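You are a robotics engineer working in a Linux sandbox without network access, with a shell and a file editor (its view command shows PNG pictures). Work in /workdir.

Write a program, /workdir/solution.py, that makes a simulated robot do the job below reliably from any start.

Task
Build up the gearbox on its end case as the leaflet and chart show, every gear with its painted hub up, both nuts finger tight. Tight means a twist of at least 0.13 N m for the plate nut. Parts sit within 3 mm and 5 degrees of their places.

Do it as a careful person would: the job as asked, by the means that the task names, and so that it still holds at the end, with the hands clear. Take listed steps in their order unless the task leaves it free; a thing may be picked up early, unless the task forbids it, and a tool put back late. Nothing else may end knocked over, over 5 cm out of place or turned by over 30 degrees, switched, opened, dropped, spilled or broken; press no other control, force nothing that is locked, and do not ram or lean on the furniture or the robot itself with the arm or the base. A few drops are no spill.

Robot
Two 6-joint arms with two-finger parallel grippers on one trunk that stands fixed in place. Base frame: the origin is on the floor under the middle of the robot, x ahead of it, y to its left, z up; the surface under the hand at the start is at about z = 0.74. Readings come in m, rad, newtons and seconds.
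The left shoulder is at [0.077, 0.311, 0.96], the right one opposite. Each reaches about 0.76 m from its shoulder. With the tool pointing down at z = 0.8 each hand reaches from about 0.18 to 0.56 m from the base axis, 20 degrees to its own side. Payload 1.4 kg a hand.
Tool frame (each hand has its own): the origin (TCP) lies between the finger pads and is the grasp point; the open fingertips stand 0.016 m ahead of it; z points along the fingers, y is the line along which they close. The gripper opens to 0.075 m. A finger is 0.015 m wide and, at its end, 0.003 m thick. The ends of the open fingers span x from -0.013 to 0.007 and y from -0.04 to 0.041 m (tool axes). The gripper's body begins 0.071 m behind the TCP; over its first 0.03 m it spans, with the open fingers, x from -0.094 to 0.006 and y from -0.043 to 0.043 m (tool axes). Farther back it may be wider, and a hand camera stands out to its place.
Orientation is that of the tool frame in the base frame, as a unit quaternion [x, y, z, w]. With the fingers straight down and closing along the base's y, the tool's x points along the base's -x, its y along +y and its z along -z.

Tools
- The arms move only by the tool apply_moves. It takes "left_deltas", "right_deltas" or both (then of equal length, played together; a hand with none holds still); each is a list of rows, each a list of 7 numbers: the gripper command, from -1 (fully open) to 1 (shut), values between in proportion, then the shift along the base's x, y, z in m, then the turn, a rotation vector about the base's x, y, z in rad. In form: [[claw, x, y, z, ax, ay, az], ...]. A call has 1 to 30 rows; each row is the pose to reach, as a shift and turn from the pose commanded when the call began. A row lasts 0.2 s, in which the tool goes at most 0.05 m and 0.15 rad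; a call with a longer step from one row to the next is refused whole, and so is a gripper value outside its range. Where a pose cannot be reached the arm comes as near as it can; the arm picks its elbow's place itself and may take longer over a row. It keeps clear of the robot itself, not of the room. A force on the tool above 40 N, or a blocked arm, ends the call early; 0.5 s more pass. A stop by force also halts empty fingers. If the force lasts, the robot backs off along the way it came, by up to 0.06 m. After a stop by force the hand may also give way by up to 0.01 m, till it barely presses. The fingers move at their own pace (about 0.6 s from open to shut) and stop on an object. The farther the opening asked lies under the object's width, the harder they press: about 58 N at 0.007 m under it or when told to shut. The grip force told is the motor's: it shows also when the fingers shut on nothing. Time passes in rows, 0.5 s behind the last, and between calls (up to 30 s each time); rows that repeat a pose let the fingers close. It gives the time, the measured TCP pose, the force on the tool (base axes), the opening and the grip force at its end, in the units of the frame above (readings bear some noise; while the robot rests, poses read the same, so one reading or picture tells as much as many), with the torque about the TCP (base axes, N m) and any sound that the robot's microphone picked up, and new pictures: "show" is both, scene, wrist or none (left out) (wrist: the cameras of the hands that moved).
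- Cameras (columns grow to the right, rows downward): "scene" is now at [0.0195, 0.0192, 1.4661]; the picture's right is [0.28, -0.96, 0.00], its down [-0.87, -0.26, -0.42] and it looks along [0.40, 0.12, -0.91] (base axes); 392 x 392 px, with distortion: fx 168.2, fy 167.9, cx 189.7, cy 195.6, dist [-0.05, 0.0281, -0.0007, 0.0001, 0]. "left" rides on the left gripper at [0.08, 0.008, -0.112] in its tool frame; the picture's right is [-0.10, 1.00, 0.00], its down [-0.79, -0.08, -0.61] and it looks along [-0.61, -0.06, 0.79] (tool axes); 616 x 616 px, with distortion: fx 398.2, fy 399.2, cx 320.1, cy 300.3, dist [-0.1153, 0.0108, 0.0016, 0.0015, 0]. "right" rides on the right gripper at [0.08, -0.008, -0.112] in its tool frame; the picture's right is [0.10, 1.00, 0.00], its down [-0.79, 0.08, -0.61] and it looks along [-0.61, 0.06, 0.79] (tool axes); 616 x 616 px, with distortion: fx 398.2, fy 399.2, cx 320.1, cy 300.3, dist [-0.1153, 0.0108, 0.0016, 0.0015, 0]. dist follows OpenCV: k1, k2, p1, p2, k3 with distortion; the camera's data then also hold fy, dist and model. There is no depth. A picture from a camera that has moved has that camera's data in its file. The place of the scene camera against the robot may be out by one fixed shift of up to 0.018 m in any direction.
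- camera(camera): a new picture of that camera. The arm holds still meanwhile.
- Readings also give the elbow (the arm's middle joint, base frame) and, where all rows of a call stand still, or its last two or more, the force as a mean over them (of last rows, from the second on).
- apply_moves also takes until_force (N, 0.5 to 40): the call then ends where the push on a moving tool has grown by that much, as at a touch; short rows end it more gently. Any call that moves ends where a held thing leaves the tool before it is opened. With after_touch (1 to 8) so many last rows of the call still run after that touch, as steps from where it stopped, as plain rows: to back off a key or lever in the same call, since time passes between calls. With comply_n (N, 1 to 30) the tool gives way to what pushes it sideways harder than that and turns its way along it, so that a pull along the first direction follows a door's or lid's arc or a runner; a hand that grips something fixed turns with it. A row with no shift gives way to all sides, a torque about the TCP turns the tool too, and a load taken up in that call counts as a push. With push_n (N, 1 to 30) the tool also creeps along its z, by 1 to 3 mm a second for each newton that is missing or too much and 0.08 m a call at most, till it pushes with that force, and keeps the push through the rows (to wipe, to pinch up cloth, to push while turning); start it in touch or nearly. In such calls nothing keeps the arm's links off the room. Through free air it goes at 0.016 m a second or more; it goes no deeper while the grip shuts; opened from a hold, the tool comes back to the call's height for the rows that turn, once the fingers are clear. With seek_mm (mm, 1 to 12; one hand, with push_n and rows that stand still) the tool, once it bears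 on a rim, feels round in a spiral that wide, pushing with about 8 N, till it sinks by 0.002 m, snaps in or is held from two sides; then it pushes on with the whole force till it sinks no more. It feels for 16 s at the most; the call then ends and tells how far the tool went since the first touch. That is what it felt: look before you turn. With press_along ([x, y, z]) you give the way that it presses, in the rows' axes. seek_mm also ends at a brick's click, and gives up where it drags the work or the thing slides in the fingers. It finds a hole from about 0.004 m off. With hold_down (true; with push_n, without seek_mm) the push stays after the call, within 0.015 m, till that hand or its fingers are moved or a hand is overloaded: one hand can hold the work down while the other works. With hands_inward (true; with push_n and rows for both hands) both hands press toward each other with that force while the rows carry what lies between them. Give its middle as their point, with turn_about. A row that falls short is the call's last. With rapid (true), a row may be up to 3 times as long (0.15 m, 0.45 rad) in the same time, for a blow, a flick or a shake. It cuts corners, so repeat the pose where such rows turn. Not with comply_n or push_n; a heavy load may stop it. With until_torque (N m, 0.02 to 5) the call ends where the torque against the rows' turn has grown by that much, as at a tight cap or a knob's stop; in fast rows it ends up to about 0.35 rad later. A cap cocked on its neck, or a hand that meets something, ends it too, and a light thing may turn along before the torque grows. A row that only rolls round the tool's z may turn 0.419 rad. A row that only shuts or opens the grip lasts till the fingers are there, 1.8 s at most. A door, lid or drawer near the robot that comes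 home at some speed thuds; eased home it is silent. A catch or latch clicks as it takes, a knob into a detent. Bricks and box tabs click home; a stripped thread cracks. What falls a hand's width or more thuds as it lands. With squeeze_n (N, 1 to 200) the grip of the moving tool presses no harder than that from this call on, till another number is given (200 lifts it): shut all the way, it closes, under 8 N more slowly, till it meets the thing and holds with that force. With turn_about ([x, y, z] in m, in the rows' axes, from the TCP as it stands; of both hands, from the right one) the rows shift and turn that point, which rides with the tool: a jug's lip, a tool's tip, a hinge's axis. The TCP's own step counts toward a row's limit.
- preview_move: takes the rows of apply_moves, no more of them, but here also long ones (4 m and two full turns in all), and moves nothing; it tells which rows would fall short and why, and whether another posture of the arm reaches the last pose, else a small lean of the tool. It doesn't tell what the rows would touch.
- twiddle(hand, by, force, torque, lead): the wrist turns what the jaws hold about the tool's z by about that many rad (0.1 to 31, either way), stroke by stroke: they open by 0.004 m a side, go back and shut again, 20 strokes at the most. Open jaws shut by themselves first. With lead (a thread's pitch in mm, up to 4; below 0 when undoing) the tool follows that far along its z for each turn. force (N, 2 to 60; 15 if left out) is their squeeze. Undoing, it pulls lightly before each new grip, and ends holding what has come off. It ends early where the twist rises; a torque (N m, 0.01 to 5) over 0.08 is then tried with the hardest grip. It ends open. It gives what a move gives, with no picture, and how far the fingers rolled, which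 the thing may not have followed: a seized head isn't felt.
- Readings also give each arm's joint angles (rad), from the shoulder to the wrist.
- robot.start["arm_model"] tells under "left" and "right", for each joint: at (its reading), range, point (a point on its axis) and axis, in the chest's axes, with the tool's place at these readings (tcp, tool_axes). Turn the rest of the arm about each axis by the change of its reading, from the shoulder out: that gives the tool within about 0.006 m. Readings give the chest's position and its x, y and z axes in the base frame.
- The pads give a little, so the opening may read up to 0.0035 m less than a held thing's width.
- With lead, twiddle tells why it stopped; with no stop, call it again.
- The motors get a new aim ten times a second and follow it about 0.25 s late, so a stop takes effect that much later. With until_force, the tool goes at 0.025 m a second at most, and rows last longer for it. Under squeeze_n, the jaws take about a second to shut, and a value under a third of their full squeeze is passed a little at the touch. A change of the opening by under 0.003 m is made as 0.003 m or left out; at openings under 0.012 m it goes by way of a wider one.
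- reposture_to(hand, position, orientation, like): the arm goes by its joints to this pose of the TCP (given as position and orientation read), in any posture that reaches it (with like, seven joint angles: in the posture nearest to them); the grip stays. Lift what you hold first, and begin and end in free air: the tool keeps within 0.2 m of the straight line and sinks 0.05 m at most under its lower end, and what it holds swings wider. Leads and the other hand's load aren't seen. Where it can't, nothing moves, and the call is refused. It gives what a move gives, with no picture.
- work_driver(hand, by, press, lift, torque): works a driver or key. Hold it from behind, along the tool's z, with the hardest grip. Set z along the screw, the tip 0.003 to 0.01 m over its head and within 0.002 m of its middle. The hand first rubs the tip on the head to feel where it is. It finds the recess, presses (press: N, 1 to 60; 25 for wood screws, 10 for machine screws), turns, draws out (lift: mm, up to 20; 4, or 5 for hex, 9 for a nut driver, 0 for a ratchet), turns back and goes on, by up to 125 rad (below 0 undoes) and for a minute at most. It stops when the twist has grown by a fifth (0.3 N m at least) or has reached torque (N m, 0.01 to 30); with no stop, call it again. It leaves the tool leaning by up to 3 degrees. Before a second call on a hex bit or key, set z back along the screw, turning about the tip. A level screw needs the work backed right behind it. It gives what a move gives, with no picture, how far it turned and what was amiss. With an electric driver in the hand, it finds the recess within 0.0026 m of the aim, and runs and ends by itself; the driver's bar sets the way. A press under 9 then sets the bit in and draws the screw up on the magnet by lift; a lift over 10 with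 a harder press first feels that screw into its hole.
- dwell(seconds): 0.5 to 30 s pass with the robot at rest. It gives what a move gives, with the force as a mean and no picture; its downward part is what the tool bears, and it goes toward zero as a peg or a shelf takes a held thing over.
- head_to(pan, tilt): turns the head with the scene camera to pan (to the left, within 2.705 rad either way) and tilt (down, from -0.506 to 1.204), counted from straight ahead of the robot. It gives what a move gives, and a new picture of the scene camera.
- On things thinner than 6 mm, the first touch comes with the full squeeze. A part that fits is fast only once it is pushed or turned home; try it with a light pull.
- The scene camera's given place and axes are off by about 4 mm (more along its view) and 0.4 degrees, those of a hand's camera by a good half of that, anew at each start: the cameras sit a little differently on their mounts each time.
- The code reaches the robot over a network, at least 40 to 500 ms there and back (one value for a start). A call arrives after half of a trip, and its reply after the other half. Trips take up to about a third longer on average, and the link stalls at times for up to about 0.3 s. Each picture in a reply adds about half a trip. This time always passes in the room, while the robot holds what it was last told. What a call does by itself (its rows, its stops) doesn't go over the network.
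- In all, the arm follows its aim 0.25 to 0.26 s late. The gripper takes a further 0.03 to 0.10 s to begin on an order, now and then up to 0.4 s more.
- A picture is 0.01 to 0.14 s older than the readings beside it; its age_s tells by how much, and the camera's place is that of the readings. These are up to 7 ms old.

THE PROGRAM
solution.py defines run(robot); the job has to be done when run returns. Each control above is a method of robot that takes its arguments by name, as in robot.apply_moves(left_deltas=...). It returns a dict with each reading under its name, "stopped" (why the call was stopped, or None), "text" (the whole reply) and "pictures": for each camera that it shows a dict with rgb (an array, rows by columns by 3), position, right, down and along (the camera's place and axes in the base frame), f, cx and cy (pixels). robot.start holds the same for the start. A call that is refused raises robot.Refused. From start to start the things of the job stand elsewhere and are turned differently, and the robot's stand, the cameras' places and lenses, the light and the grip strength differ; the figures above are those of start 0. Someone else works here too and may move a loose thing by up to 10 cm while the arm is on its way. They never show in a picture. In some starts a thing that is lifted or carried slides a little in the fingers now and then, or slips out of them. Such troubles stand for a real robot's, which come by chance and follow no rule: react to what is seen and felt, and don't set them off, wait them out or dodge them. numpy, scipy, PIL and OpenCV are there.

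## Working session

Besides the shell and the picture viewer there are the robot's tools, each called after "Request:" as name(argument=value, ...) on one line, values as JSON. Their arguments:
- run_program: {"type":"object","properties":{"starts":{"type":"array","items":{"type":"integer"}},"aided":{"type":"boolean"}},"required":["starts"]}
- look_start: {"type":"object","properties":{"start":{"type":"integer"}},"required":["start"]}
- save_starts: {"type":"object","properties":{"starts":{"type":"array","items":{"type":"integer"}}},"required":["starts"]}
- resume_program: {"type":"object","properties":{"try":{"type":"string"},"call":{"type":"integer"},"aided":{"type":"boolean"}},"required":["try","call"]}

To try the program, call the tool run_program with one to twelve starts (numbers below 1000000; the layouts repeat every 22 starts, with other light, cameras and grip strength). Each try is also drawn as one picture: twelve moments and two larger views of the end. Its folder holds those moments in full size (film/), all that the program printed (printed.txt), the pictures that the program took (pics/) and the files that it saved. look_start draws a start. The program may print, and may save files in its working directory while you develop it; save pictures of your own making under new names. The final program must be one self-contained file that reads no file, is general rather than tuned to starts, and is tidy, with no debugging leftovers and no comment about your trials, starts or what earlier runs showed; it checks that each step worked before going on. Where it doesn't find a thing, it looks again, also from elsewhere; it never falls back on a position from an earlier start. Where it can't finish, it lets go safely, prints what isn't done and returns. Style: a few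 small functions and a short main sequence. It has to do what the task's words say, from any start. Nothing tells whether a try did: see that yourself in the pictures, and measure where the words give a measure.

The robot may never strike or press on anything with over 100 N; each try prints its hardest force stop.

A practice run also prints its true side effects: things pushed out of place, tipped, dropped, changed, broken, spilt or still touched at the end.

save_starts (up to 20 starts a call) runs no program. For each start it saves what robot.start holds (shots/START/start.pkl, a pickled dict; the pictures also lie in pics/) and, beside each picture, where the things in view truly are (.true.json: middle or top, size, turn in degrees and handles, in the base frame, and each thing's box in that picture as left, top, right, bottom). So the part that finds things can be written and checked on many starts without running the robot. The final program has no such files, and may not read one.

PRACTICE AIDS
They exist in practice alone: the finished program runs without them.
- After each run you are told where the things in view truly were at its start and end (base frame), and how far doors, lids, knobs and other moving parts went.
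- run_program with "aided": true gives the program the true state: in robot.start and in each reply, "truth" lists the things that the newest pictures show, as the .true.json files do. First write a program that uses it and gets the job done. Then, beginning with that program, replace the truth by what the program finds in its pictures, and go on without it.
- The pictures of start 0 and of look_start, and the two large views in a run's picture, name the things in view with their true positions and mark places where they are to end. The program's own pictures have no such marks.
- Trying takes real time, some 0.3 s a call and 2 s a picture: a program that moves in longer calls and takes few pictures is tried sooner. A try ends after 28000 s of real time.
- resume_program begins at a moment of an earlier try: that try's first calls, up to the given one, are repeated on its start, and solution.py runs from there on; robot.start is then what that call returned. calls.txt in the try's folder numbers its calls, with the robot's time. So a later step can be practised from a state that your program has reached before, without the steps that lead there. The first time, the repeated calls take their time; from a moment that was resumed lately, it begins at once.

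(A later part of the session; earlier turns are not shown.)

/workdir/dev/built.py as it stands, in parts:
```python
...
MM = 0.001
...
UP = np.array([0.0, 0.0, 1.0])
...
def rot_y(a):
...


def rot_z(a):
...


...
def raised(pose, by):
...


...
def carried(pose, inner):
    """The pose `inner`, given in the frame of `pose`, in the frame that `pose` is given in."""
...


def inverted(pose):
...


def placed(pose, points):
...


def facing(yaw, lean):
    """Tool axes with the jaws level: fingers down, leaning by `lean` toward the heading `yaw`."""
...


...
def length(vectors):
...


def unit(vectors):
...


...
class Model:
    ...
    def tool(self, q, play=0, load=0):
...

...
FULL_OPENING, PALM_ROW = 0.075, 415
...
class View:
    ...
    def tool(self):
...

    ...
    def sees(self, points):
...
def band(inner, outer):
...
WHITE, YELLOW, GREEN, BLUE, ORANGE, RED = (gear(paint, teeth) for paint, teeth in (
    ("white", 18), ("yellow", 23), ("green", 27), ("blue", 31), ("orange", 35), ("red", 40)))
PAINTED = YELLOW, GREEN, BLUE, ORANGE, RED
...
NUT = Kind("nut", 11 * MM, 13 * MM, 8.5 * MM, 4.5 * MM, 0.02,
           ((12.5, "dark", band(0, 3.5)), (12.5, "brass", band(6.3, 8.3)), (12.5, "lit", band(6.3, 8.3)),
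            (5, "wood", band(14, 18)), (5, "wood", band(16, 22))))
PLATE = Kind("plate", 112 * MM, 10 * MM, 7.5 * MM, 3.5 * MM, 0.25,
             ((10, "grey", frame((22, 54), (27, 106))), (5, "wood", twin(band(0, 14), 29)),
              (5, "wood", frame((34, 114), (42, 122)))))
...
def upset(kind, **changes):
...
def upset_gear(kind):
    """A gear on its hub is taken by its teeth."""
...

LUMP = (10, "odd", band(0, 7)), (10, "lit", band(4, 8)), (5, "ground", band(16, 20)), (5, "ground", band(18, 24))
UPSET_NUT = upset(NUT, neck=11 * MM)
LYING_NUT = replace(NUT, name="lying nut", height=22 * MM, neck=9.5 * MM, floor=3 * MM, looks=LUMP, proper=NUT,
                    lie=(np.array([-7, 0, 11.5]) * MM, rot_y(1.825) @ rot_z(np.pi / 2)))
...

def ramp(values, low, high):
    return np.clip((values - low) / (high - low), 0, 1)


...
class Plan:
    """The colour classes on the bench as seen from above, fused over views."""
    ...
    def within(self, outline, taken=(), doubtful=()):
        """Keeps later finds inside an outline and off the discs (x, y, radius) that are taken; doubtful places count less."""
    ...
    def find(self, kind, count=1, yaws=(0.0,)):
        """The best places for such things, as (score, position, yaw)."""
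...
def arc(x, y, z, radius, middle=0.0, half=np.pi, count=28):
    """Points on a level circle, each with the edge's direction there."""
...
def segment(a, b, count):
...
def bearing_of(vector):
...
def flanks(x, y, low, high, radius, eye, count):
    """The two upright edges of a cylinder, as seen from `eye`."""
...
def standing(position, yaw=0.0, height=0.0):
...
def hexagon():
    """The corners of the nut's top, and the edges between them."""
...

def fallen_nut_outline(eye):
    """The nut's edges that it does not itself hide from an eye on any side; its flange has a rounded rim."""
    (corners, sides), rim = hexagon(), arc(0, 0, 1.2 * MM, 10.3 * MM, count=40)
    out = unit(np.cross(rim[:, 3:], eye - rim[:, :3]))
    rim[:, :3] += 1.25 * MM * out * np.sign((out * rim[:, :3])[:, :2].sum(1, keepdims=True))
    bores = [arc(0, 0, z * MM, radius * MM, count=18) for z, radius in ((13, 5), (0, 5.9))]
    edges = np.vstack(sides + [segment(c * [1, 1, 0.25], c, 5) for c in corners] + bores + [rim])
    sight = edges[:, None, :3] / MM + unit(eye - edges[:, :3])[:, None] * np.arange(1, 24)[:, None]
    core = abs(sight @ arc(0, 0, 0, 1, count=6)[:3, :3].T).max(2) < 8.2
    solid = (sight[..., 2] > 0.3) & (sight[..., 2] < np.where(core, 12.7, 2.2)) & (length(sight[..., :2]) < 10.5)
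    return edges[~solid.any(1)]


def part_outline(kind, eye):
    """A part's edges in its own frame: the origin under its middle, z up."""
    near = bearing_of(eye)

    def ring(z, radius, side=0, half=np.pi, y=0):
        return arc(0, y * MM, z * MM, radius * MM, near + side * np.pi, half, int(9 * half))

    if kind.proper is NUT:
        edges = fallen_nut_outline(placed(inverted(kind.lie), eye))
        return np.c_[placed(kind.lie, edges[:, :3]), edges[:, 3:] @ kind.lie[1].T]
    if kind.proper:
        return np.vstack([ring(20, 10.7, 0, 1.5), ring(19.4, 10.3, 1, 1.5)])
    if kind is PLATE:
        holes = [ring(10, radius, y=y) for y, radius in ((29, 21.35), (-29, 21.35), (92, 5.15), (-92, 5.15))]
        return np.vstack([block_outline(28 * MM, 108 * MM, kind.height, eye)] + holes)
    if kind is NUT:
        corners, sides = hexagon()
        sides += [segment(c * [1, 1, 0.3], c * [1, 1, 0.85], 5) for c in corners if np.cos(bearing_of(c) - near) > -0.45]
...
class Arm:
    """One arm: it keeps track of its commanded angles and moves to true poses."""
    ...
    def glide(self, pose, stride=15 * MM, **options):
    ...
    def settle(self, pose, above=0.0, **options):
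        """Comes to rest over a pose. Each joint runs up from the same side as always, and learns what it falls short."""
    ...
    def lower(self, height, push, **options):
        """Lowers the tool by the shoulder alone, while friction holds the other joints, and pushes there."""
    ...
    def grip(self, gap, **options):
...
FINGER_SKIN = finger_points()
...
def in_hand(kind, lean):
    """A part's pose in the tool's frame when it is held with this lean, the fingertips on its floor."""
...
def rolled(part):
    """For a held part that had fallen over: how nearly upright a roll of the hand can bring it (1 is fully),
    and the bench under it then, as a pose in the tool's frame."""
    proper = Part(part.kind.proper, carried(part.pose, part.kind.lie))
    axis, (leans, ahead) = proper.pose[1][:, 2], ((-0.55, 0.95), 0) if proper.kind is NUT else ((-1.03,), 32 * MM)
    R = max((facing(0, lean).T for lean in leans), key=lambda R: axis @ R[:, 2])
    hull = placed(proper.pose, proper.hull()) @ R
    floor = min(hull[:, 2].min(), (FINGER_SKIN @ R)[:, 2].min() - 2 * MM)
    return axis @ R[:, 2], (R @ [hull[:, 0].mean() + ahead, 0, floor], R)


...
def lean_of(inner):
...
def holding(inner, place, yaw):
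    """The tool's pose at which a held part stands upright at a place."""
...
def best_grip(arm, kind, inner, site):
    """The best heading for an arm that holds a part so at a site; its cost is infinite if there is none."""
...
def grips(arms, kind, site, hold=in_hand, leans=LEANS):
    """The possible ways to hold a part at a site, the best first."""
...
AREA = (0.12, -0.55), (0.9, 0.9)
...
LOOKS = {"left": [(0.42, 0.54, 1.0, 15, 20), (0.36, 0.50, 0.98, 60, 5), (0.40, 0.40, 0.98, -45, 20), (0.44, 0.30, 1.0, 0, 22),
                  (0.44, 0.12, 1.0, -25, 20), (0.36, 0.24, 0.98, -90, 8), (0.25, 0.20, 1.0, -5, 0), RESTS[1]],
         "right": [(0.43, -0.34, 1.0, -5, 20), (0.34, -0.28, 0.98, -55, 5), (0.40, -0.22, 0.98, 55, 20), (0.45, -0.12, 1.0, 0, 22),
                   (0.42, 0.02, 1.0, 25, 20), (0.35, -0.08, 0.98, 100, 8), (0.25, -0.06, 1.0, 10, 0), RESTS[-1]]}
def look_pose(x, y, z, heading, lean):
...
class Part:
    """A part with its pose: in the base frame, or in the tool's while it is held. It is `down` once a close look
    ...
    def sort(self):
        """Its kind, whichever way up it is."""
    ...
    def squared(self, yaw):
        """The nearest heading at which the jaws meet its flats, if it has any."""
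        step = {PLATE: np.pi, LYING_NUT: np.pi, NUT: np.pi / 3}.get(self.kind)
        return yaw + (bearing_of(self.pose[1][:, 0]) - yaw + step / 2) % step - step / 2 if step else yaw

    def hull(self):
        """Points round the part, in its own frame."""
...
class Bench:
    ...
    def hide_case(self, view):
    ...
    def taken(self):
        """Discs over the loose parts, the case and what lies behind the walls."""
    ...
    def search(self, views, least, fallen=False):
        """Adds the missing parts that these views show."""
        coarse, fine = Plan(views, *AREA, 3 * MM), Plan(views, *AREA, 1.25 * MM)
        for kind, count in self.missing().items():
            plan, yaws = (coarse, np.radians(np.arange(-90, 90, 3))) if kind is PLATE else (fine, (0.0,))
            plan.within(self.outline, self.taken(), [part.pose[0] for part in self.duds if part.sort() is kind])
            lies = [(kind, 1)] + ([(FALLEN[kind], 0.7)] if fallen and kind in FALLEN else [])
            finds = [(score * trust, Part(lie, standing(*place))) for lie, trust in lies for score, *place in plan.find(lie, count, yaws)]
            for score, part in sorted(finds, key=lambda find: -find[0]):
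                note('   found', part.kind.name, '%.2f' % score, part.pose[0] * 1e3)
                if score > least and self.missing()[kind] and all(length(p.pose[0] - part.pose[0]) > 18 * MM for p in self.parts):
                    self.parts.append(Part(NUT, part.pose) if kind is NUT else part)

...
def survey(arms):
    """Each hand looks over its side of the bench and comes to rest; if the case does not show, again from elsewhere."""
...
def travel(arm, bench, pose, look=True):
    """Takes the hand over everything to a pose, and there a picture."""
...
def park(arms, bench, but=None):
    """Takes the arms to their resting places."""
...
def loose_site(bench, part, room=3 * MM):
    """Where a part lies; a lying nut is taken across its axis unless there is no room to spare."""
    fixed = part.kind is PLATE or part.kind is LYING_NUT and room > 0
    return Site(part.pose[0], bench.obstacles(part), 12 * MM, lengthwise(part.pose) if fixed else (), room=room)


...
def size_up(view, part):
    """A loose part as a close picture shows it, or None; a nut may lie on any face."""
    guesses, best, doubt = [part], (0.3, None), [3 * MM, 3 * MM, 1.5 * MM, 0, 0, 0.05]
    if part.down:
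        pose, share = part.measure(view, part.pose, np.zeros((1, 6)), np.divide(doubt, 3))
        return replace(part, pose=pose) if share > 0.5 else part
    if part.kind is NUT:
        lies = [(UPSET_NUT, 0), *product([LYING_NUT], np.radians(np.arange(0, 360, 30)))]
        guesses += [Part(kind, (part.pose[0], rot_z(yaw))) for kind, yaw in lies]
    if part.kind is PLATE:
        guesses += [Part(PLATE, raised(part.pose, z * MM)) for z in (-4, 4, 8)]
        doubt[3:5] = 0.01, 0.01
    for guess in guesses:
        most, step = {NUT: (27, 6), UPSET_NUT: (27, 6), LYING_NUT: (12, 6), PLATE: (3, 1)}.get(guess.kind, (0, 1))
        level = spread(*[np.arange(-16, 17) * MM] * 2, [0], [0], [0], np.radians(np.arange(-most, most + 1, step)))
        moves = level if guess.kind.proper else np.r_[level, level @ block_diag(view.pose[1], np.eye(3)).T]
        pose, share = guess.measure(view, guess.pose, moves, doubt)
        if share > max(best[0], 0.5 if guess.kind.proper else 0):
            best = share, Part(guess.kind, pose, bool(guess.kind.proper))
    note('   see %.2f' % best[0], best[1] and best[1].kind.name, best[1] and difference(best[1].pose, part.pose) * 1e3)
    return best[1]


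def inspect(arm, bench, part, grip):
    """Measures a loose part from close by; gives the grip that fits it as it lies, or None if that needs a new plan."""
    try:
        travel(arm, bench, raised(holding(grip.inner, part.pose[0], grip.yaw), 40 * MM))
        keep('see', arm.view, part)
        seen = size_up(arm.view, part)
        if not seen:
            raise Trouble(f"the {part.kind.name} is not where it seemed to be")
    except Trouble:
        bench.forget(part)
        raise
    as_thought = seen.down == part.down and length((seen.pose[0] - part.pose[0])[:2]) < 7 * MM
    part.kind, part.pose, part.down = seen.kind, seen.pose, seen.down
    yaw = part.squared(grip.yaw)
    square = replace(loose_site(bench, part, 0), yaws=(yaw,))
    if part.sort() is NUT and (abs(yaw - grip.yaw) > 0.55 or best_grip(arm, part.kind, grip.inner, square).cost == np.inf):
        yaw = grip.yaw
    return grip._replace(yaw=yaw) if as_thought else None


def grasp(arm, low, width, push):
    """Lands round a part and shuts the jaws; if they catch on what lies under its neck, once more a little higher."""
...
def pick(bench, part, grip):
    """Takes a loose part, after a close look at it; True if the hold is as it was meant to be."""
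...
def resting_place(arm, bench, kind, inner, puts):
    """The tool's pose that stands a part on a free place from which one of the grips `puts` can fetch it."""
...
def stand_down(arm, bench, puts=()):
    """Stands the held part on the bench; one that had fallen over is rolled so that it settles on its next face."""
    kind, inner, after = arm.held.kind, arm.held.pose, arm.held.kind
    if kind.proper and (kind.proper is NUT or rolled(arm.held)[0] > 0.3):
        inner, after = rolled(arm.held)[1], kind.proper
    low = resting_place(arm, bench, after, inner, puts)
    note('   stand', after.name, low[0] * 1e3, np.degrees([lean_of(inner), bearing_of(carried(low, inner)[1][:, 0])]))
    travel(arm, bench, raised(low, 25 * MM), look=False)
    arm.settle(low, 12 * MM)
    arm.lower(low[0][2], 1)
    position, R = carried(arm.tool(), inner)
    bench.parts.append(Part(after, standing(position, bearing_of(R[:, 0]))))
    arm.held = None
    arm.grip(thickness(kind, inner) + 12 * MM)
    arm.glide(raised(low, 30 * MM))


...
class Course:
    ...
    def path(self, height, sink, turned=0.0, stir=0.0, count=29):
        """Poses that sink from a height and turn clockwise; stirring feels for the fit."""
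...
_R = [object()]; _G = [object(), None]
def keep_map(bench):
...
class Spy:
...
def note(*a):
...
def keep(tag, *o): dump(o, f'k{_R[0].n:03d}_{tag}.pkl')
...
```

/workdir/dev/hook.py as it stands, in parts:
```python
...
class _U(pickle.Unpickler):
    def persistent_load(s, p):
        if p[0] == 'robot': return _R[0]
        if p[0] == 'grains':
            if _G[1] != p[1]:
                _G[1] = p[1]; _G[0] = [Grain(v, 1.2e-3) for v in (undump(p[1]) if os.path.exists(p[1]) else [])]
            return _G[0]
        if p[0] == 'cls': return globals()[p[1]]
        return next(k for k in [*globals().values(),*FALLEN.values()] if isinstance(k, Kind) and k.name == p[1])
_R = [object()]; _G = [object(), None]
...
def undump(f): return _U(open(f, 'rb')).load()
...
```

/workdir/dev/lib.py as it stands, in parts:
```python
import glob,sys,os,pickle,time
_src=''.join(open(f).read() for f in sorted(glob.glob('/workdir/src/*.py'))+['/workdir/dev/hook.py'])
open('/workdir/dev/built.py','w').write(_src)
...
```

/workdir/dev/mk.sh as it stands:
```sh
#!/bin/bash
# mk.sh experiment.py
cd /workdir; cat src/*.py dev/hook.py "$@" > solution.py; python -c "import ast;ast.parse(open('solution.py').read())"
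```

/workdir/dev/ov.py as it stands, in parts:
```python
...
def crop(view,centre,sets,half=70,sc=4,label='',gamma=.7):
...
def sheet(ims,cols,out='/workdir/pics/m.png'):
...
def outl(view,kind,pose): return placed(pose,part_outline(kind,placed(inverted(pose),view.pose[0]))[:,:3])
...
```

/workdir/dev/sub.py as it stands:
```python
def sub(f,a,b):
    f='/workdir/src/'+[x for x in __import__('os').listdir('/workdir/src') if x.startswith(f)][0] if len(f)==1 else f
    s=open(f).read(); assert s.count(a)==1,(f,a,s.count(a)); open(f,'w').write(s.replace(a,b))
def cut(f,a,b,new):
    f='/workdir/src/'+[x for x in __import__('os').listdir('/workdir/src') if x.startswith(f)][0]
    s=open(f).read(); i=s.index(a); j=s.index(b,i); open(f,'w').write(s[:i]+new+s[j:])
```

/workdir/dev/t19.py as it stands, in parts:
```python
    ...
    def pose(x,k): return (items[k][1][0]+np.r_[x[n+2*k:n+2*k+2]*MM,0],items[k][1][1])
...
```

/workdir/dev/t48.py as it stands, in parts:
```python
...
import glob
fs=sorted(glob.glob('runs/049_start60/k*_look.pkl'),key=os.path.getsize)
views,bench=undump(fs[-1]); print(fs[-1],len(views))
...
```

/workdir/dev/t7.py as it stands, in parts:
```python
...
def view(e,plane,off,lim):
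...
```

View /workdir/pics/m.png

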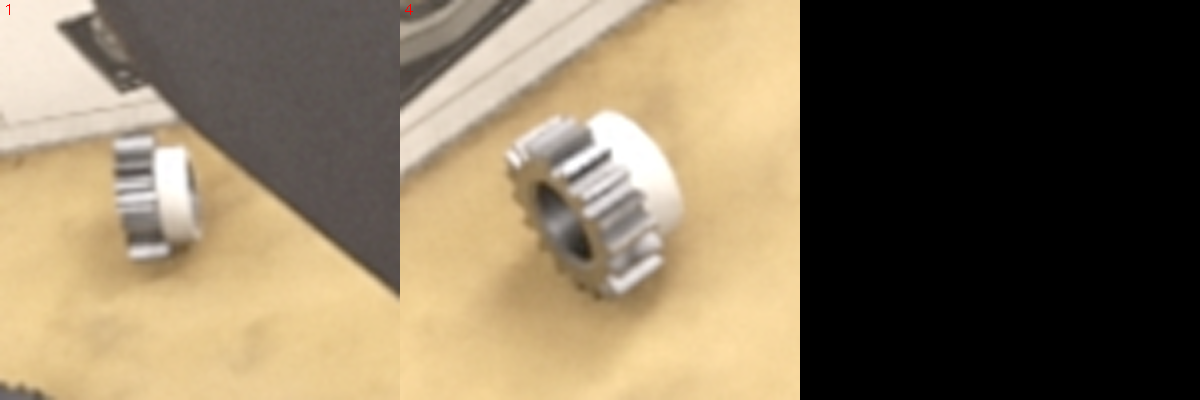

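```bash
cd /workdir && cat dev/e9.py; echo; echo -----; cat dev/e10.py; ls runs/037_start0 runs/038_start0 runs/040_start0 | tr '\n' ' '
```

```text
def run(robot):
    global screw, thread
    robot=_R[0]=Spy(robot)
    arms=[Arm(robot,h) for h in LOOKS]
    bench=survey(arms); keep_map(bench); keep('state',arms,bench)
    seed=int(bench.case[0][0]*1e5); rng=np.random.default_rng(seed)
    def only(kind,part):
        for p in [p for p in bench.parts if p.kind is kind and p is not part]:
            p.kind=replace(kind); STOCK[kind]-=1
    def screw(arm,bench,post):
        if post.x: return stand_down(arm,bench)
        spots=[p[0] for p in bench.free_places(replace(NUT,radius=30*MM))]
        aim=np.array([.42,-.1 if arm.side<0 else .4])+rng.normal(0,.05,2); spot=min(spots,key=lambda p:length(p[:2]-aim))
        travel(arm,bench,(spot+UP*.12,facing(bearing_of(spot-arm.model.shoulder),-.3)),look=False)
        arm.held=None; arm.grip(36*MM); arm.grip(FULL_OPENING); note('DROP',robot.n,spot*1e3)
    def thread(arm,bench,post): stand_down(arm,bench)
    try:
        G=[WHITE,*PAINTED]
        for kind in ((WHITE,BLUE) if seed%2 else (YELLOW,WHITE)):
            K=FALLEN[kind]
            ways=[(g,p) for p in bench.parts if p.kind is kind for g in grips(arms,kind,loose_site(bench,p),leans=LEANS[-2:])]
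            if not ways: note('no way',kind.name); continue
            take,part=min(ways,key=lambda w:w[0].cost); arm=take.arm; only(kind,part); park(arms,bench,but=arm)
            pick(bench,part,take); arm.held.kind=replace(K,neck=kind.neck); stand_down(arm,bench); at=bench.parts.pop().pose[0]; note('FLIPPED',kind.name,robot.n,at*1e3)
            keep('state',arms,bench)
            look_again(arms,bench,at)
            try: fit(arms,bench,kind,RIGHT); note('RIGHTED',robot.n)
            except Stuck as e: note('STUCK',e)
    except Exception: note(traceback.format_exc())
TRIES=7

-----
def run(robot):
    global screw
    robot=_R[0]=Spy(robot)
    arms=[Arm(robot,h) for h in LOOKS]
    bench=survey(arms); keep_map(bench); keep('state',arms,bench)
    seed=int(bench.case[0][0]*1e5); rng=np.random.default_rng(seed)
    def screw(arm,bench,post):
        spots=[p[0] for p in bench.free_places(replace(NUT,radius=30*MM))]
        aim=np.array([.42,-.1 if arm.side<0 else .4])+rng.normal(0,.05,2); spot=min(spots,key=lambda p:length(p[:2]-aim))
        travel(arm,bench,(spot+UP*.12,facing(bearing_of(spot-arm.model.shoulder),-.3)),look=False)
        arm.held=None; arm.grip(36*MM); arm.grip(FULL_OPENING); note('DROP',robot.n,spot*1e3)
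        for p in [p for p in bench.parts if p.kind is NUT]: p.kind=replace(NUT); STOCK[NUT]-=1
        keep('state',arms,bench)
        look_again(arms,bench,spot)
    try:
        for n in range(4): fit(arms,bench,NUT,STUDS[1])
    except Stuck as e: note('STUCK',e)
    except Exception: note(traceback.format_exc())
runs/037_start0: calls.txt film.png k018_state.pkl k019_see.pkl log.txt printed.txt solution.py  runs/038_start0: calls.txt film.png k018_state.pkl k019_see.pkl k031_drop.pkl log.txt printed.txt solution.py  runs/040_start0: calls.txt film.png k018_state.pkl k019_see.pkl k029_state.pkl k034_look.pkl k039_look.pkl k057_see.pkl k059_look.pkl k062_look.pkl k080_look.pkl k083_look.pkl k101_look.pkl k110_look.pkl k128_look.pkl k136_look.pkl k160_look.pkl k169_look.pkl k187_look.pkl k195_look.pkl k219_look.pkl k228_look.pkl k247_see.pkl k252_look.pkl k261_look.pkl k281_look.pkl k287_look.pkl k305_see.pkl k307_look.pkl k316_look.pkl k335_see.pkl k340_look.pkl k349_look.pkl k368_see.pkl k373_look.pkl k382_look.pkl k401_see.pkl k406_look.pkl k415_look.pkl k434_see.pkl k439_look.pkl k448_look.pkl k467_see.pkl k472_look.pkl k481_look.pkl k501_look.pkl k507_look.pkl k528_look.pkl k534_look.pkl k555_look.pkl k582_look.pkl k608_see.pkl k613_look.pkl k639_see.pkl k641_look.pkl k644_look.pkl k661_see.pkl k662_see.pkl k671_state.pkl k673_look.pkl k699_see.pkl k700_see.pkl k710_see.pkl k715_look.pkl k719_see.pkl log.txt printed.txt solution.py 
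```

```bash
cd /workdir && cp -r src src_050 && cd dev && python - <<'E'
from sub import *
cut('d','LUMP = (10','def ramp','''def lump(size):
    """The looks of a small thing that may lie on any face."""
    return ((size, "odd", band(0, 0.7 * size)), (size, "lit", band(0.4 * size, 0.8 * size)),
            (5, "ground", band(1.6 * size, 2 * size)), (5, "ground", band(1.8 * size, 2.4 * size)))


def lying(kind, size, foot, R, **changes):
    return replace(kind, name="lying " + kind.name, height=2 * kind.radius, looks=lump(size), proper=kind,
                   lie=(np.array(foot) * MM, R), **changes)


# The stubby parts may also come to rest on their sides; they are righted by a quarter turn at a time.
LYING = {NUT: lying(NUT, 10, (-7, 0, 11.5), rot_y(1.825) @ rot_z(np.pi / 2), neck=9.5 * MM, floor=3 * MM),
         WHITE: lying(WHITE, 16, (-6, 0, 17.5), rot_y(np.pi / 2), floor=11 * MM)}
UPSET = {NUT: upset(NUT, neck=11 * MM), **{kind: upset_gear(kind) for kind in (WHITE, *PAINTED) if 2 * kind.radius < FULL_OPENING}}
FALLEN = UPSET | LYING


''')
cut('d','def fallen_nut_outline','def part_outline','''def unhidden(edges, eye, solid):
    """The edges that a part does not itself hide from the eye; `solid` tells which points (in mm) lie in it."""
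    sight = edges[:, None, :3] / MM + unit(eye - edges[:, :3])[:, None] * np.arange(1, 36)[:, None]
    return edges[~solid(sight, length(sight[..., :2]), sight[..., 2]).any(1)]


def fallen_nut_outline(eye):
    """The nut's edges for an eye on any side; its flange has a rounded rim."""
    (corners, sides), rim = hexagon(), arc(0, 0, 1.2 * MM, 10.3 * MM, count=40)
    out = unit(np.cross(rim[:, 3:], eye - rim[:, :3]))
    rim[:, :3] += 1.25 * MM * out * np.sign((out * rim[:, :3])[:, :2].sum(1, keepdims=True))
    bores = [arc(0, 0, z * MM, radius * MM, count=18) for z, radius in ((13, 5), (0, 5.9))]
    edges, flats = sides + [segment(c * [1, 1, 0.25], c, 5) for c in corners] + bores + [rim], arc(0, 0, 0, 1, count=6)[:3, :3].T
    return unhidden(np.vstack(edges), eye,
                    lambda p, r, z: (r < 10.5) & (z > 0.3) & (z < np.where(abs(p @ flats).max(2) < 8.2, 12.7, 2.2)))


def fallen_pinion_outline(eye):
    """The white gear's edges, but for its teeth, for an eye on any side."""
    edges = [arc(0, 0, z * MM, radius * MM, count=count) for z, radius, count in ((20, 15.1, 40), (20, 10.5, 24), (0, 10.6, 24))]
    return unhidden(np.vstack(edges + [flanks(0, 0, 11 * MM, 19.5 * MM, 15.2 * MM, eye, 8)]), eye,
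                    lambda p, r, z: (abs(z - 10) < 9.7) & (r > 10.8) & (r < np.where(z < 10, 17.5, 14.9)))


''')
sub('d','''    if kind.proper is NUT:
        edges = fallen_nut_outline(placed(inverted(kind.lie), eye))
''','''    if kind.proper in LYING:
        edges = (fallen_nut_outline if kind.proper is NUT else fallen_pinion_outline)(placed(inverted(kind.lie), eye))
''')
sub('f','if proper.kind is NUT else','if proper.kind in LYING else')
sub('g','step = {PLATE: np.pi, LYING_NUT: np.pi, NUT: np.pi / 3}.get(self.kind)','step = {**dict.fromkeys([PLATE, *LYING.values()], np.pi), NUT: np.pi / 3}.get(self.kind)')
sub('g','Part(NUT, part.pose) if kind is NUT else part','Part(kind, part.pose) if kind in LYING else part')
sub('h','a lying nut is taken across','one on its side is taken across')
sub('h','part.kind is LYING_NUT and room > 0','part.kind in LYING.values() and room > 0')
sub('h','a nut may lie on any face','a stubby one may lie on any face')
sub('h','''    if part.kind is NUT:
        lies = [(UPSET_NUT, 0), *product([LYING_NUT], np.radians(np.arange(0, 360, 30)))]
''','''    if part.kind in LYING:
        lies = [(UPSET[part.kind], 0), *product([LYING[part.kind]], np.radians(np.arange(0, 360, 30)))]
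''')
sub('h','most, step = {NUT: (27, 6), UPSET_NUT: (27, 6), LYING_NUT: (12, 6), PLATE: (3, 1)}.get(guess.kind, (0, 1))',
 'most, step = (12, 6) if guess.kind in LYING.values() else {NUT: (27, 6), PLATE: (3, 1)}.get(guess.sort(), (0, 1))')
sub('h','if part.sort() is NUT and (abs','if part.sort() in LYING and (abs')
sub('h','(kind.proper is NUT or rolled','(kind.proper in LYING or rolled')
sub('/workdir/dev/hook.py','*FALLEN.values()]','*UPSET.values(),*LYING.values()]')
E
cd /workdir; cat > dev/t49.py <<'E'
import sys; sys.path.insert(0,'/workdir/dev')
from lib import *
from ov import *
import glob,built
built.VERBOSE=True
fs=sorted(glob.glob('runs/049_start60/k*_look.pkl'))
for f in fs[:4]:
    views,bench=undump(f); print(f,len(views))
    plan=Plan(views,*AREA,1.25*MM).within(bench.outline,bench.taken())
    for K in (WHITE,LYING[WHITE]): print(K.name,[(round(float(s),2),p*1e3) for s,p,y in plan.find(K,3)])
views,bench=undump('runs/049_start60/k489_look.pkl')
ims=[]
for v in views[1::3]:
    p=size_up(v,Part(WHITE,standing((.583,.466))))
    ims.append(crop(v,p.pose[0]+UP*.017,[(outl(v,p.kind,p.pose),(255,0,255))],half=40,sc=6))
sheet(ims,2)
E
python dev/t49.py
```

```text
runs/049_start60/k056_look.pkl 2
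white gear [(0.12, array([329.33, 189.38])), (0.11, array([589.99, 469.56])), (0.08, array([330.71, 161.88]))]
lying white gear [(0.65, array([593.85, 462.72])), (0.48, array([566.91, 471.85])), (0.44, array([577.51, 118.86]))]
runs/049_start60/k059_look.pkl 5
white gear [(0.1, array([325.6 , 214.39])), (0.1, array([590.11, 469.6 ])), (0.08, array([330.  , 175.63]))]
lying white gear [(0.61, array([577.3 , 461.18])), (0.47, array([336.94, 410.65])), (0.44, array([302.48, 800.73]))]
runs/049_start60/k061_look.pkl 2
white gear [(0.15, array([326.81, 215.66])), (0.11, array([590.14, 470.02])), (0.07, array([326.91, 290.22]))]
lying white gear [(0.61, array([577.49, 461.4 ])), (0.5, array([570.08, 117.12])), (0.46, array([336.92, 416.47]))]
runs/049_start60/k069_look.pkl 5
white gear [(0.11, array([590.41, 469.14])), (0.09, array([325.6 , 214.38])), (0.09, array([272.5 ,  18.75]))]
lying white gear [(0.61, array([578.09, 460.54])), (0.46, array([336.92, 416.49])), (0.44, array([ 538.16, -152.37]))]
   see 0.71 lying white gear [ -13.77  -10.42   -0.62    0.     -0.   1852.22]
   see 0.76 lying white gear [   -3.01     7.72    -0.23     0.       0.   -1592.45]
```

View /workdir/pics/m.png

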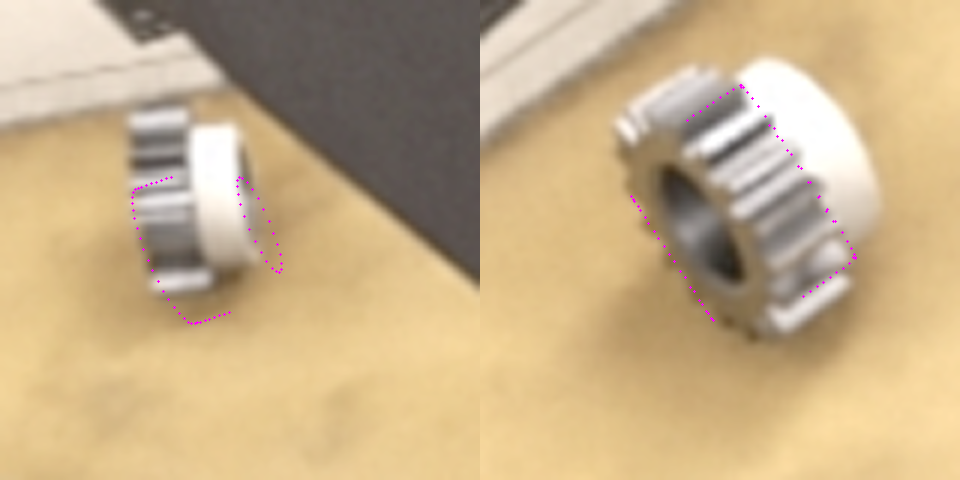

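```bash
cd /workdir && cat > dev/e11.py <<'E'
def tip(arm,bench,lean,proper):
    """proper: pose of the gear in the tool frame; gives its pose on the bench at release"""
    R=facing(0,lean).T; hull=placed(proper,Part(WHITE,proper).hull())@R
    floor=min(hull[:,2].min(),(FINGER_SKIN@R)[:,2].min()-2*MM); inner=(R@[hull[:,0].mean(),0,floor],R)
    low=resting_place(arm,bench,replace(WHITE,radius=35*MM),inner,())
    travel(arm,bench,raised(low,25*MM),look=False); arm.settle(low,12*MM); arm.lower(low[0][2],1)
    P=carried(arm.tool(),proper); arm.held=None; arm.grip(48*MM); arm.glide(raised(low,40*MM))
    return P,bearing_of(carried(low,inner)[1][:,0])
def shoot(arms,bench,part,tag):
    bench.parts.append(part); site=loose_site(bench,part); rng=np.random.default_rng(int(part.pose[0][0]*1e5)); n=0
    for arm in arms:
        for lean in (-.3,.1,.35,.5,.8):
            g=best_grip(arm,part.kind,in_hand(WHITE,lean),replace(site,yaws=tuple(rng.uniform(-np.pi,np.pi,7))))
            if g.cost<np.inf and n<6:
                park(arms,bench,but=arm); arm.gap=48*MM
                with suppress(Trouble):
                    travel(arm,bench,raised(holding(g.inner,part.pose[0],g.yaw),45*MM)); n+=1
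                    keep(tag,arm.view,part,[t for t in (_R[0].truth or []) if 'white' in str(t)])
    bench.parts.remove(part)
    views=[]
    for _,(arm,look) in sorted(zip(bench.grains,[(a,l) for a in arms for l in LOOKS[a.hand]]),key=lambda s:length(s[0].view.pose[0]-part.pose[0])+1-s[0].view.sees(part.pose[0][None])[0])[:2]:
        bench.parts.append(part); park(arms,bench,but=arm); arm.gap=FULL_OPENING; travel(arm,bench,look_pose(*look)); bench.parts.remove(part); bench.hide_case(arm.view); views.append(arm.view)
    keep(tag+'look',views,bench,part); keep('state',arms,bench)
def run(robot):
    robot=_R[0]=Spy(robot)
    arms=[Arm(robot,h) for h in LOOKS]
    bench=survey(arms); keep_map(bench)
    try:
        part=next(p for p in bench.parts if p.kind is WHITE)
        take=min(grips(arms,WHITE,loose_site(bench,part)),key=lambda g:g.cost-20*lean_of(g.inner)); arm=take.arm
        note('lean',np.degrees(lean_of(take.inner))); pick(bench,part,take)
        P,yaw=tip(arm,bench,-.58,arm.held.pose)
        part=Part(LYING[WHITE],standing(placed(P,UP*6*MM),yaw),True); shoot(arms,bench,part,'side')
        bench.parts.append(part); park(arms,bench,but=arm)
        take=min(grips([arm],part.kind,replace(loose_site(bench,part),yaws=(yaw,))),key=lambda g:g.cost-20*lean_of(g.inner)); note('lean',np.degrees(lean_of(take.inner)))
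        low=holding(take.inner,part.pose[0],yaw); arm.gap=52*MM; travel(arm,bench,raised(low,40*MM)); grasp(arm,low,36*MM,1); bench.parts.remove(part)
        arm.held=Part(part.kind,carried(inverted(arm.tool()),part.pose)); note('width',arm.opening)
        P,yaw=tip(arm,bench,-.58,carried(arm.held.pose,part.kind.lie))
        shoot(arms,bench,Part(UPSET[WHITE],standing(placed(P,UP*15*MM),0),True),'flip')
    except Exception: note(traceback.format_exc())
E
dev/mk.sh dev/e11.py
```

```text
(no output)
```

Request:
run_program(starts=[0,3,6,9,12,15], aided=true)

```text
start 0: the program ran to its end; ended at 177 s after 53 calls; force stops 0; side effects: none; picture: runs/050_start0/film.png
truly, at the start (base frame, m): eighteen tooth gear middle [0.593, 0.49, 0.75], turned -88.0 degrees; forty tooth gear middle [0.469, 0.716, 0.75], turned -24.0 degrees; twenty-three tooth gear middle [0.406, 0.601, 0.75], turned -47.0 degrees; spacer sleeve middle [0.394, -0.055, 0.745], turned -145.0 degrees; synchro hub middle [0.575, -0.232, 0.745], turned -58.0 degrees; twenty-three tooth gear middle [0.26, 0.324, 0.75], turned 103.0 degrees; thirty-five tooth gear middle [0.306, 0.508, 0.75], turned 41.0 degrees; spacer sleeve middle [0.268, -0.258, 0.745], turned 68.0 degrees; spacer sleeve middle [0.394, -0.133, 0.745], turned 134.0 degrees; twenty-seven tooth gear middle [0.291, 0.631, 0.75], turned 57.0 degrees; thirty-one tooth gear middle [0.413, 0.49, 0.75], turned 100.0 degrees; spacer sleeve middle [0.258, 0.039, 0.745], turned 49.0 degrees; synchro hub middle [0.26, -0.166, 0.745], turned -34.0 degrees; thirty-one tooth gear middle [0.566, 0.388, 0.75], turned 22.0 degrees; twenty-seven tooth gear middle [0.436, 0.395, 0.75], turned 158.0 degrees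; sealed bearing middle [0.361, -0.214, 0.746], turned -64.0 degrees
truly, at the end (base frame, m): eighteen tooth gear middle [0.272, 0.416, 0.757], turned -62.0 degrees; forty tooth gear middle [0.469, 0.716, 0.75], turned -24.0 degrees; twenty-three tooth gear middle [0.406, 0.601, 0.75], turned -47.0 degrees; spacer sleeve middle [0.394, -0.055, 0.745], turned -145.0 degrees; synchro hub middle [0.575, -0.232, 0.745], turned -58.0 degrees; twenty-three tooth gear middle [0.26, 0.324, 0.75], turned 103.0 degrees; thirty-five tooth gear middle [0.306, 0.508, 0.75], turned 41.0 degrees; spacer sleeve middle [0.268, -0.258, 0.745], turned 68.0 degrees; spacer sleeve middle [0.394, -0.133, 0.745], turned 134.0 degrees; twenty-seven tooth gear middle [0.291, 0.631, 0.75], turned 57.0 degrees; thirty-one tooth gear middle [0.413, 0.49, 0.75], turned 100.0 degrees; spacer sleeve middle [0.258, 0.039, 0.745], turned 49.0 degrees; synchro hub middle [0.26, -0.166, 0.745], turned -34.0 degrees; thirty-one tooth gear middle [0.566, 0.388, 0.75], turned 22.0 degrees; twenty-seven tooth gear middle [0.436, 0.395, 0.75], turned 158.0 degrees; sealed bearing middle [0.361, -0.214, 0.746], turned -64.0 degrees
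lean 51.000000000000014
lean -9.99999999999998
width 0.0338

start 3: the program ran to its end; ended at 166 s after 52 calls; force stops 0; side effects: none; picture: runs/050_start3/film.png
truly, at the start (base frame, m): eighteen tooth gear middle [0.677, 0.279, 0.75], turned -100.0 degrees; forty tooth gear middle [0.609, 0.517, 0.75], turned 58.0 degrees; twenty-three tooth gear middle [0.499, 0.561, 0.75], turned -61.0 degrees; spacer sleeve middle [0.496, -0.074, 0.745], turned 110.0 degrees; synchro hub middle [0.531, -0.258, 0.745], turned -105.0 degrees; twenty-three tooth gear middle [0.434, 0.281, 0.75], turned -118.0 degrees; thirty-five tooth gear middle [0.401, 0.377, 0.75], turned 33.0 degrees; spacer sleeve middle [0.356, -0.102, 0.745], turned 82.0 degrees; spacer sleeve middle [0.358, 0.043, 0.745], turned 150.0 degrees; twenty-seven tooth gear middle [0.384, 0.479, 0.75], turned 57.0 degrees; thirty-one tooth gear middle [0.558, 0.402, 0.75], turned 116.0 degrees; spacer sleeve middle [0.355, -0.383, 0.745], turned 8.0 degrees; synchro hub middle [0.529, -0.37, 0.745], turned -134.0 degrees; thirty-one tooth gear middle [0.692, 0.157, 0.75], turned -165.0 degrees; twenty-seven tooth gear middle [0.569, 0.303, 0.75], turned 174.0 degrees; sealed bearing middle [0.381, -0.226, 0.746], turned -178.0 degrees
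truly, at the end (base frame, m): 
lean 51.000000000000014
lean 54.00000000000001
width 0.0335

start 6: the program ran to its end; ended at 144 s after 42 calls; force stops 0; side effects: gb gear00 is still touched; picture: runs/050_start6/film.png
truly, at the start (base frame, m): eighteen tooth gear middle [0.442, 0.552, 0.75], turned 156.0 degrees; forty tooth gear middle [0.282, 0.72, 0.75], turned -113.0 degrees; twenty-three tooth gear middle [0.357, 0.512, 0.75], turned 105.0 degrees; spacer sleeve middle [0.55, 0.098, 0.745], turned 18.0 degrees; synchro hub middle [0.567, -0.283, 0.745], turned -80.0 degrees; twenty-three tooth gear middle [0.272, 0.348, 0.75], turned 20.0 degrees; thirty-five tooth gear middle [0.255, 0.498, 0.75], turned -69.0 degrees; spacer sleeve middle [0.303, -0.096, 0.745], turned 84.0 degrees; spacer sleeve middle [0.259, -0.168, 0.745], turned 173.0 degrees; twenty-seven tooth gear middle [0.322, 0.613, 0.75], turned 100.0 degrees; thirty-one tooth gear middle [0.53, 0.396, 0.75], turned 64.0 degrees; spacer sleeve middle [0.612, -0.127, 0.745], turned -158.0 degrees; synchro hub middle [0.492, -0.094, 0.745], turned 109.0 degrees; thirty-one tooth gear middle [0.56, 0.174, 0.75], turned 21.0 degrees; twenty-seven tooth gear middle [0.421, 0.43, 0.75], turned 133.0 degrees; sealed bearing middle [0.481, -0.174, 0.746], turned -3.0 degrees
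truly, at the end (base frame, m): eighteen tooth gear middle [0.439, 0.578, 0.773], turned 58.0 degrees; forty tooth gear middle [0.282, 0.72, 0.75], turned -113.0 degrees; twenty-three tooth gear middle [0.357, 0.512, 0.75], turned 105.0 degrees; spacer sleeve middle [0.55, 0.098, 0.745], turned 18.0 degrees; synchro hub middle [0.567, -0.283, 0.745], turned -80.0 degrees; twenty-three tooth gear middle [0.272, 0.348, 0.75], turned 20.0 degrees; spacer sleeve middle [0.303, -0.096, 0.745], turned 84.0 degrees; spacer sleeve middle [0.259, -0.168, 0.745], turned 173.0 degrees; twenty-seven tooth gear middle [0.322, 0.613, 0.75], turned 100.0 degrees; thirty-one tooth gear middle [0.53, 0.396, 0.75], turned 64.0 degrees; synchro hub middle [0.492, -0.094, 0.745], turned 109.0 degrees; thirty-one tooth gear middle [0.56, 0.174, 0.75], turned 21.0 degrees; twenty-seven tooth gear middle [0.421, 0.43, 0.75], turned 133.0 degrees; sealed bearing middle [0.481, -0.174, 0.746], turned -3.0 degrees; sealed bearing middle [0.572, -0.194, 0.746], turned -7.0 degrees; bearing plate middle [0.335, 0.038, 0.745], turned 171.0 degrees
lean 51.000000000000014
lean 48.00000000000002
width 0.0061
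Traceback (most recent call last):
  File "solution.py", line 1932, in run
    P,yaw=tip(arm,bench,-.58,carried(arm.held.pose,part.kind.lie))
          ~~~^^^^^^^^^^^^^^^^^^^^^^^^^^^^^^^^^^^^^^^^^^^^^^^^^^^^^
  File "solution.py", line 1900, in tip
    travel(arm,bench,raised(low,25*MM),look=False); arm.settle(low,12*MM); arm.lower(low[0][2],1)
    ~~~~~~^^^^^^^^^^^^^^^^^^^^^^^^^^^^^^^^^^^^^^^^
  File "solution.py", line 1344, in travel
    check_grip(arm)
    ~~~~~~~~~~^^^^^
  File "solution.py", line 1354, in check_grip
    raise Trouble(f"the {kind.name} slipped out")
<run_path>.Trouble: the lying white gear slipped out

start 9: the program ran to its end; ended at 222 s after 71 calls; force stops 0; side effects: none; picture: runs/050_start9/film.png
truly, at the start (base frame, m): eighteen tooth gear middle [0.688, 0.424, 0.75], turned -87.0 degrees; forty tooth gear middle [0.62, 0.515, 0.75], turned 107.0 degrees; twenty-three tooth gear middle [0.488, 0.517, 0.75], turned 113.0 degrees; spacer sleeve middle [0.502, -0.068, 0.745], turned -82.0 degrees; synchro hub middle [0.651, -0.283, 0.745], turned 39.0 degrees; twenty-three tooth gear middle [0.378, 0.297, 0.75], turned 25.0 degrees; thirty-five tooth gear middle [0.415, 0.394, 0.75], turned 166.0 degrees; spacer sleeve middle [0.569, -0.231, 0.745], turned -140.0 degrees; spacer sleeve middle [0.347, -0.185, 0.745], turned -106.0 degrees; twenty-seven tooth gear middle [0.412, 0.55, 0.75], turned 89.0 degrees; thirty-one tooth gear middle [0.635, 0.342, 0.75], turned 73.0 degrees; spacer sleeve middle [0.4, -0.423, 0.745], turned 67.0 degrees; synchro hub middle [0.463, -0.307, 0.745], turned 111.0 degrees; thirty-one tooth gear middle [0.647, 0.18, 0.75], turned -163.0 degrees; twenty-seven tooth gear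 middle [0.54, 0.341, 0.75], turned 172.0 degrees; sealed bearing middle [0.367, 0.082, 0.746], turned 42.0 degrees
truly, at the end (base frame, m): eighteen tooth gear middle [0.402, -0.158, 0.75], turned 112.0 degrees; forty tooth gear middle [0.62, 0.515, 0.75], turned 107.0 degrees; twenty-three tooth gear middle [0.488, 0.517, 0.75], turned 113.0 degrees; spacer sleeve middle [0.502, -0.068, 0.745], turned -82.0 degrees; synchro hub middle [0.651, -0.283, 0.745], turned 39.0 degrees; twenty-three tooth gear middle [0.378, 0.297, 0.75], turned 25.0 degrees; thirty-five tooth gear middle [0.415, 0.394, 0.75], turned 166.0 degrees; spacer sleeve middle [0.569, -0.231, 0.745], turned -140.0 degrees; spacer sleeve middle [0.347, -0.185, 0.745], turned -106.0 degrees; twenty-seven tooth gear middle [0.412, 0.55, 0.75], turned 89.0 degrees; thirty-one tooth gear middle [0.635, 0.342, 0.75], turned 73.0 degrees; spacer sleeve middle [0.4, -0.423, 0.745], turned 67.0 degrees; synchro hub middle [0.463, -0.307, 0.745], turned 111.0 degrees; thirty-one tooth gear middle [0.647, 0.18, 0.75], turned -163.0 degrees; twenty-seven tooth gear middle [0.54, 0.341, 0.75], turned 172.0 degrees; sealed bearing middle [0.367, 0.082, 0.746], turned 42.0 degrees
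lean 51.000000000000014
lean 9.999999999999996
width 0.0342

start 12: the program ran to its end; ended at 181 s after 53 calls; force stops 0; side effects: none; picture: runs/050_start12/film.png
truly, at the start (base frame, m): eighteen tooth gear middle [0.677, 0.44, 0.75], turned 159.0 degrees; forty tooth gear middle [0.6, 0.575, 0.75], turned -150.0 degrees; twenty-three tooth gear middle [0.498, 0.594, 0.75], turned -15.0 degrees; spacer sleeve middle [0.34, 0.027, 0.745], turned -87.0 degrees; synchro hub middle [0.397, -0.037, 0.745], turned 171.0 degrees; twenty-three tooth gear middle [0.39, 0.318, 0.75], turned -128.0 degrees; thirty-five tooth gear middle [0.386, 0.425, 0.75], turned 40.0 degrees; spacer sleeve middle [0.489, -0.348, 0.745], turned -17.0 degrees; twenty-seven tooth gear middle [0.415, 0.596, 0.75], turned 105.0 degrees; thirty-one tooth gear middle [0.513, 0.457, 0.75], turned 102.0 degrees; spacer sleeve middle [0.356, -0.313, 0.745], turned 142.0 degrees; synchro hub middle [0.599, -0.182, 0.745], turned -156.0 degrees; thirty-one tooth gear middle [0.658, 0.302, 0.75], turned 116.0 degrees; twenty-seven tooth gear middle [0.509, 0.367, 0.75], turned -171.0 degrees; sealed bearing middle [0.526, -0.036, 0.746], turned -170.0 degrees; sealed bearing middle [0.446, -0.226, 0.746], turned -158.0 degrees
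truly, at the end (base frame, m): 
lean 51.000000000000014
lean 54.00000000000001
width 0.0334

start 15: the program ran to its end; ended at 189 s after 56 calls; force stops 0; side effects: none; picture: runs/050_start15/film.png
truly, at the start (base frame, m): eighteen tooth gear middle [0.548, 0.486, 0.75], turned 29.0 degrees; forty tooth gear middle [0.526, 0.64, 0.75], turned 20.0 degrees; twenty-three tooth gear middle [0.4, 0.579, 0.75], turned -46.0 degrees; spacer sleeve middle [0.239, 0.19, 0.745], turned 25.0 degrees; synchro hub middle [0.418, -0.247, 0.745], turned 81.0 degrees; twenty-three tooth gear middle [0.271, 0.315, 0.75], turned 145.0 degrees; thirty-five tooth gear middle [0.305, 0.519, 0.75], turned 150.0 degrees; spacer sleeve middle [0.618, -0.051, 0.745], turned -52.0 degrees; spacer sleeve middle [0.355, -0.177, 0.745], turned -161.0 degrees; twenty-seven tooth gear middle [0.288, 0.657, 0.75], turned -101.0 degrees; thirty-one tooth gear middle [0.421, 0.489, 0.75], turned 106.0 degrees; synchro hub middle [0.559, 0.158, 0.745], turned -73.0 degrees; thirty-one tooth gear middle [0.52, 0.262, 0.75], turned -131.0 degrees; twenty-seven tooth gear middle [0.468, 0.383, 0.75], turned -106.0 degrees; sealed bearing middle [0.291, -0.253, 0.746], turned -45.0 degrees; sealed bearing middle [0.54, 0.079, 0.746], turned 121.0 degrees
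truly, at the end (base frame, m): eighteen tooth gear middle [0.259, 0.413, 0.757], turned 151.0 degrees; forty tooth gear middle [0.526, 0.64, 0.75], turned 20.0 degrees; twenty-three tooth gear middle [0.4, 0.579, 0.75], turned -46.0 degrees; spacer sleeve middle [0.239, 0.19, 0.745], turned 25.0 degrees; synchro hub middle [0.418, -0.247, 0.745], turned 81.0 degrees; twenty-three tooth gear middle [0.271, 0.315, 0.75], turned 145.0 degrees; thirty-five tooth gear middle [0.305, 0.519, 0.75], turned 150.0 degrees; spacer sleeve middle [0.355, -0.177, 0.745], turned -161.0 degrees; twenty-seven tooth gear middle [0.288, 0.657, 0.75], turned -101.0 degrees; thirty-one tooth gear middle [0.421, 0.489, 0.75], turned 106.0 degrees; spacer sleeve middle [0.296, -0.047, 0.745], turned -122.0 degrees; synchro hub middle [0.559, 0.158, 0.745], turned -73.0 degrees; thirty-one tooth gear middle [0.52, 0.262, 0.75], turned -131.0 degrees; twenty-seven tooth gear middle [0.468, 0.383, 0.75], turned -106.0 degrees; sealed bearing middle [0.291, -0.253, 0.746], turned -45.0 degrees; sealed bearing middle [0.54, 0.079, 0.746], turned 121.0 degrees
lean 51.000000000000014
lean -9.99999999999998
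width 0.0348
```

```bash
cd /workdir && cat > dev/t50.py <<'E'
import sys; sys.path.insert(0,'/workdir/dev')
from lib import *
from ov import *
import glob,built
ims=[]
for f in sorted(glob.glob('runs/050_start*/k*_side.pkl')+glob.glob('runs/050_start*/k*_flip.pkl')):
    v,p,t=undump(f)
    ims.append(crop(v,p.pose[0]+UP*.017,[(outl(v,p.kind,p.pose),(255,0,255))][:0],half=90,sc=1,label=f[14:-4]))
print(len(ims)); sheet(ims,9)
E
python dev/t50.py
```

```text
55
```

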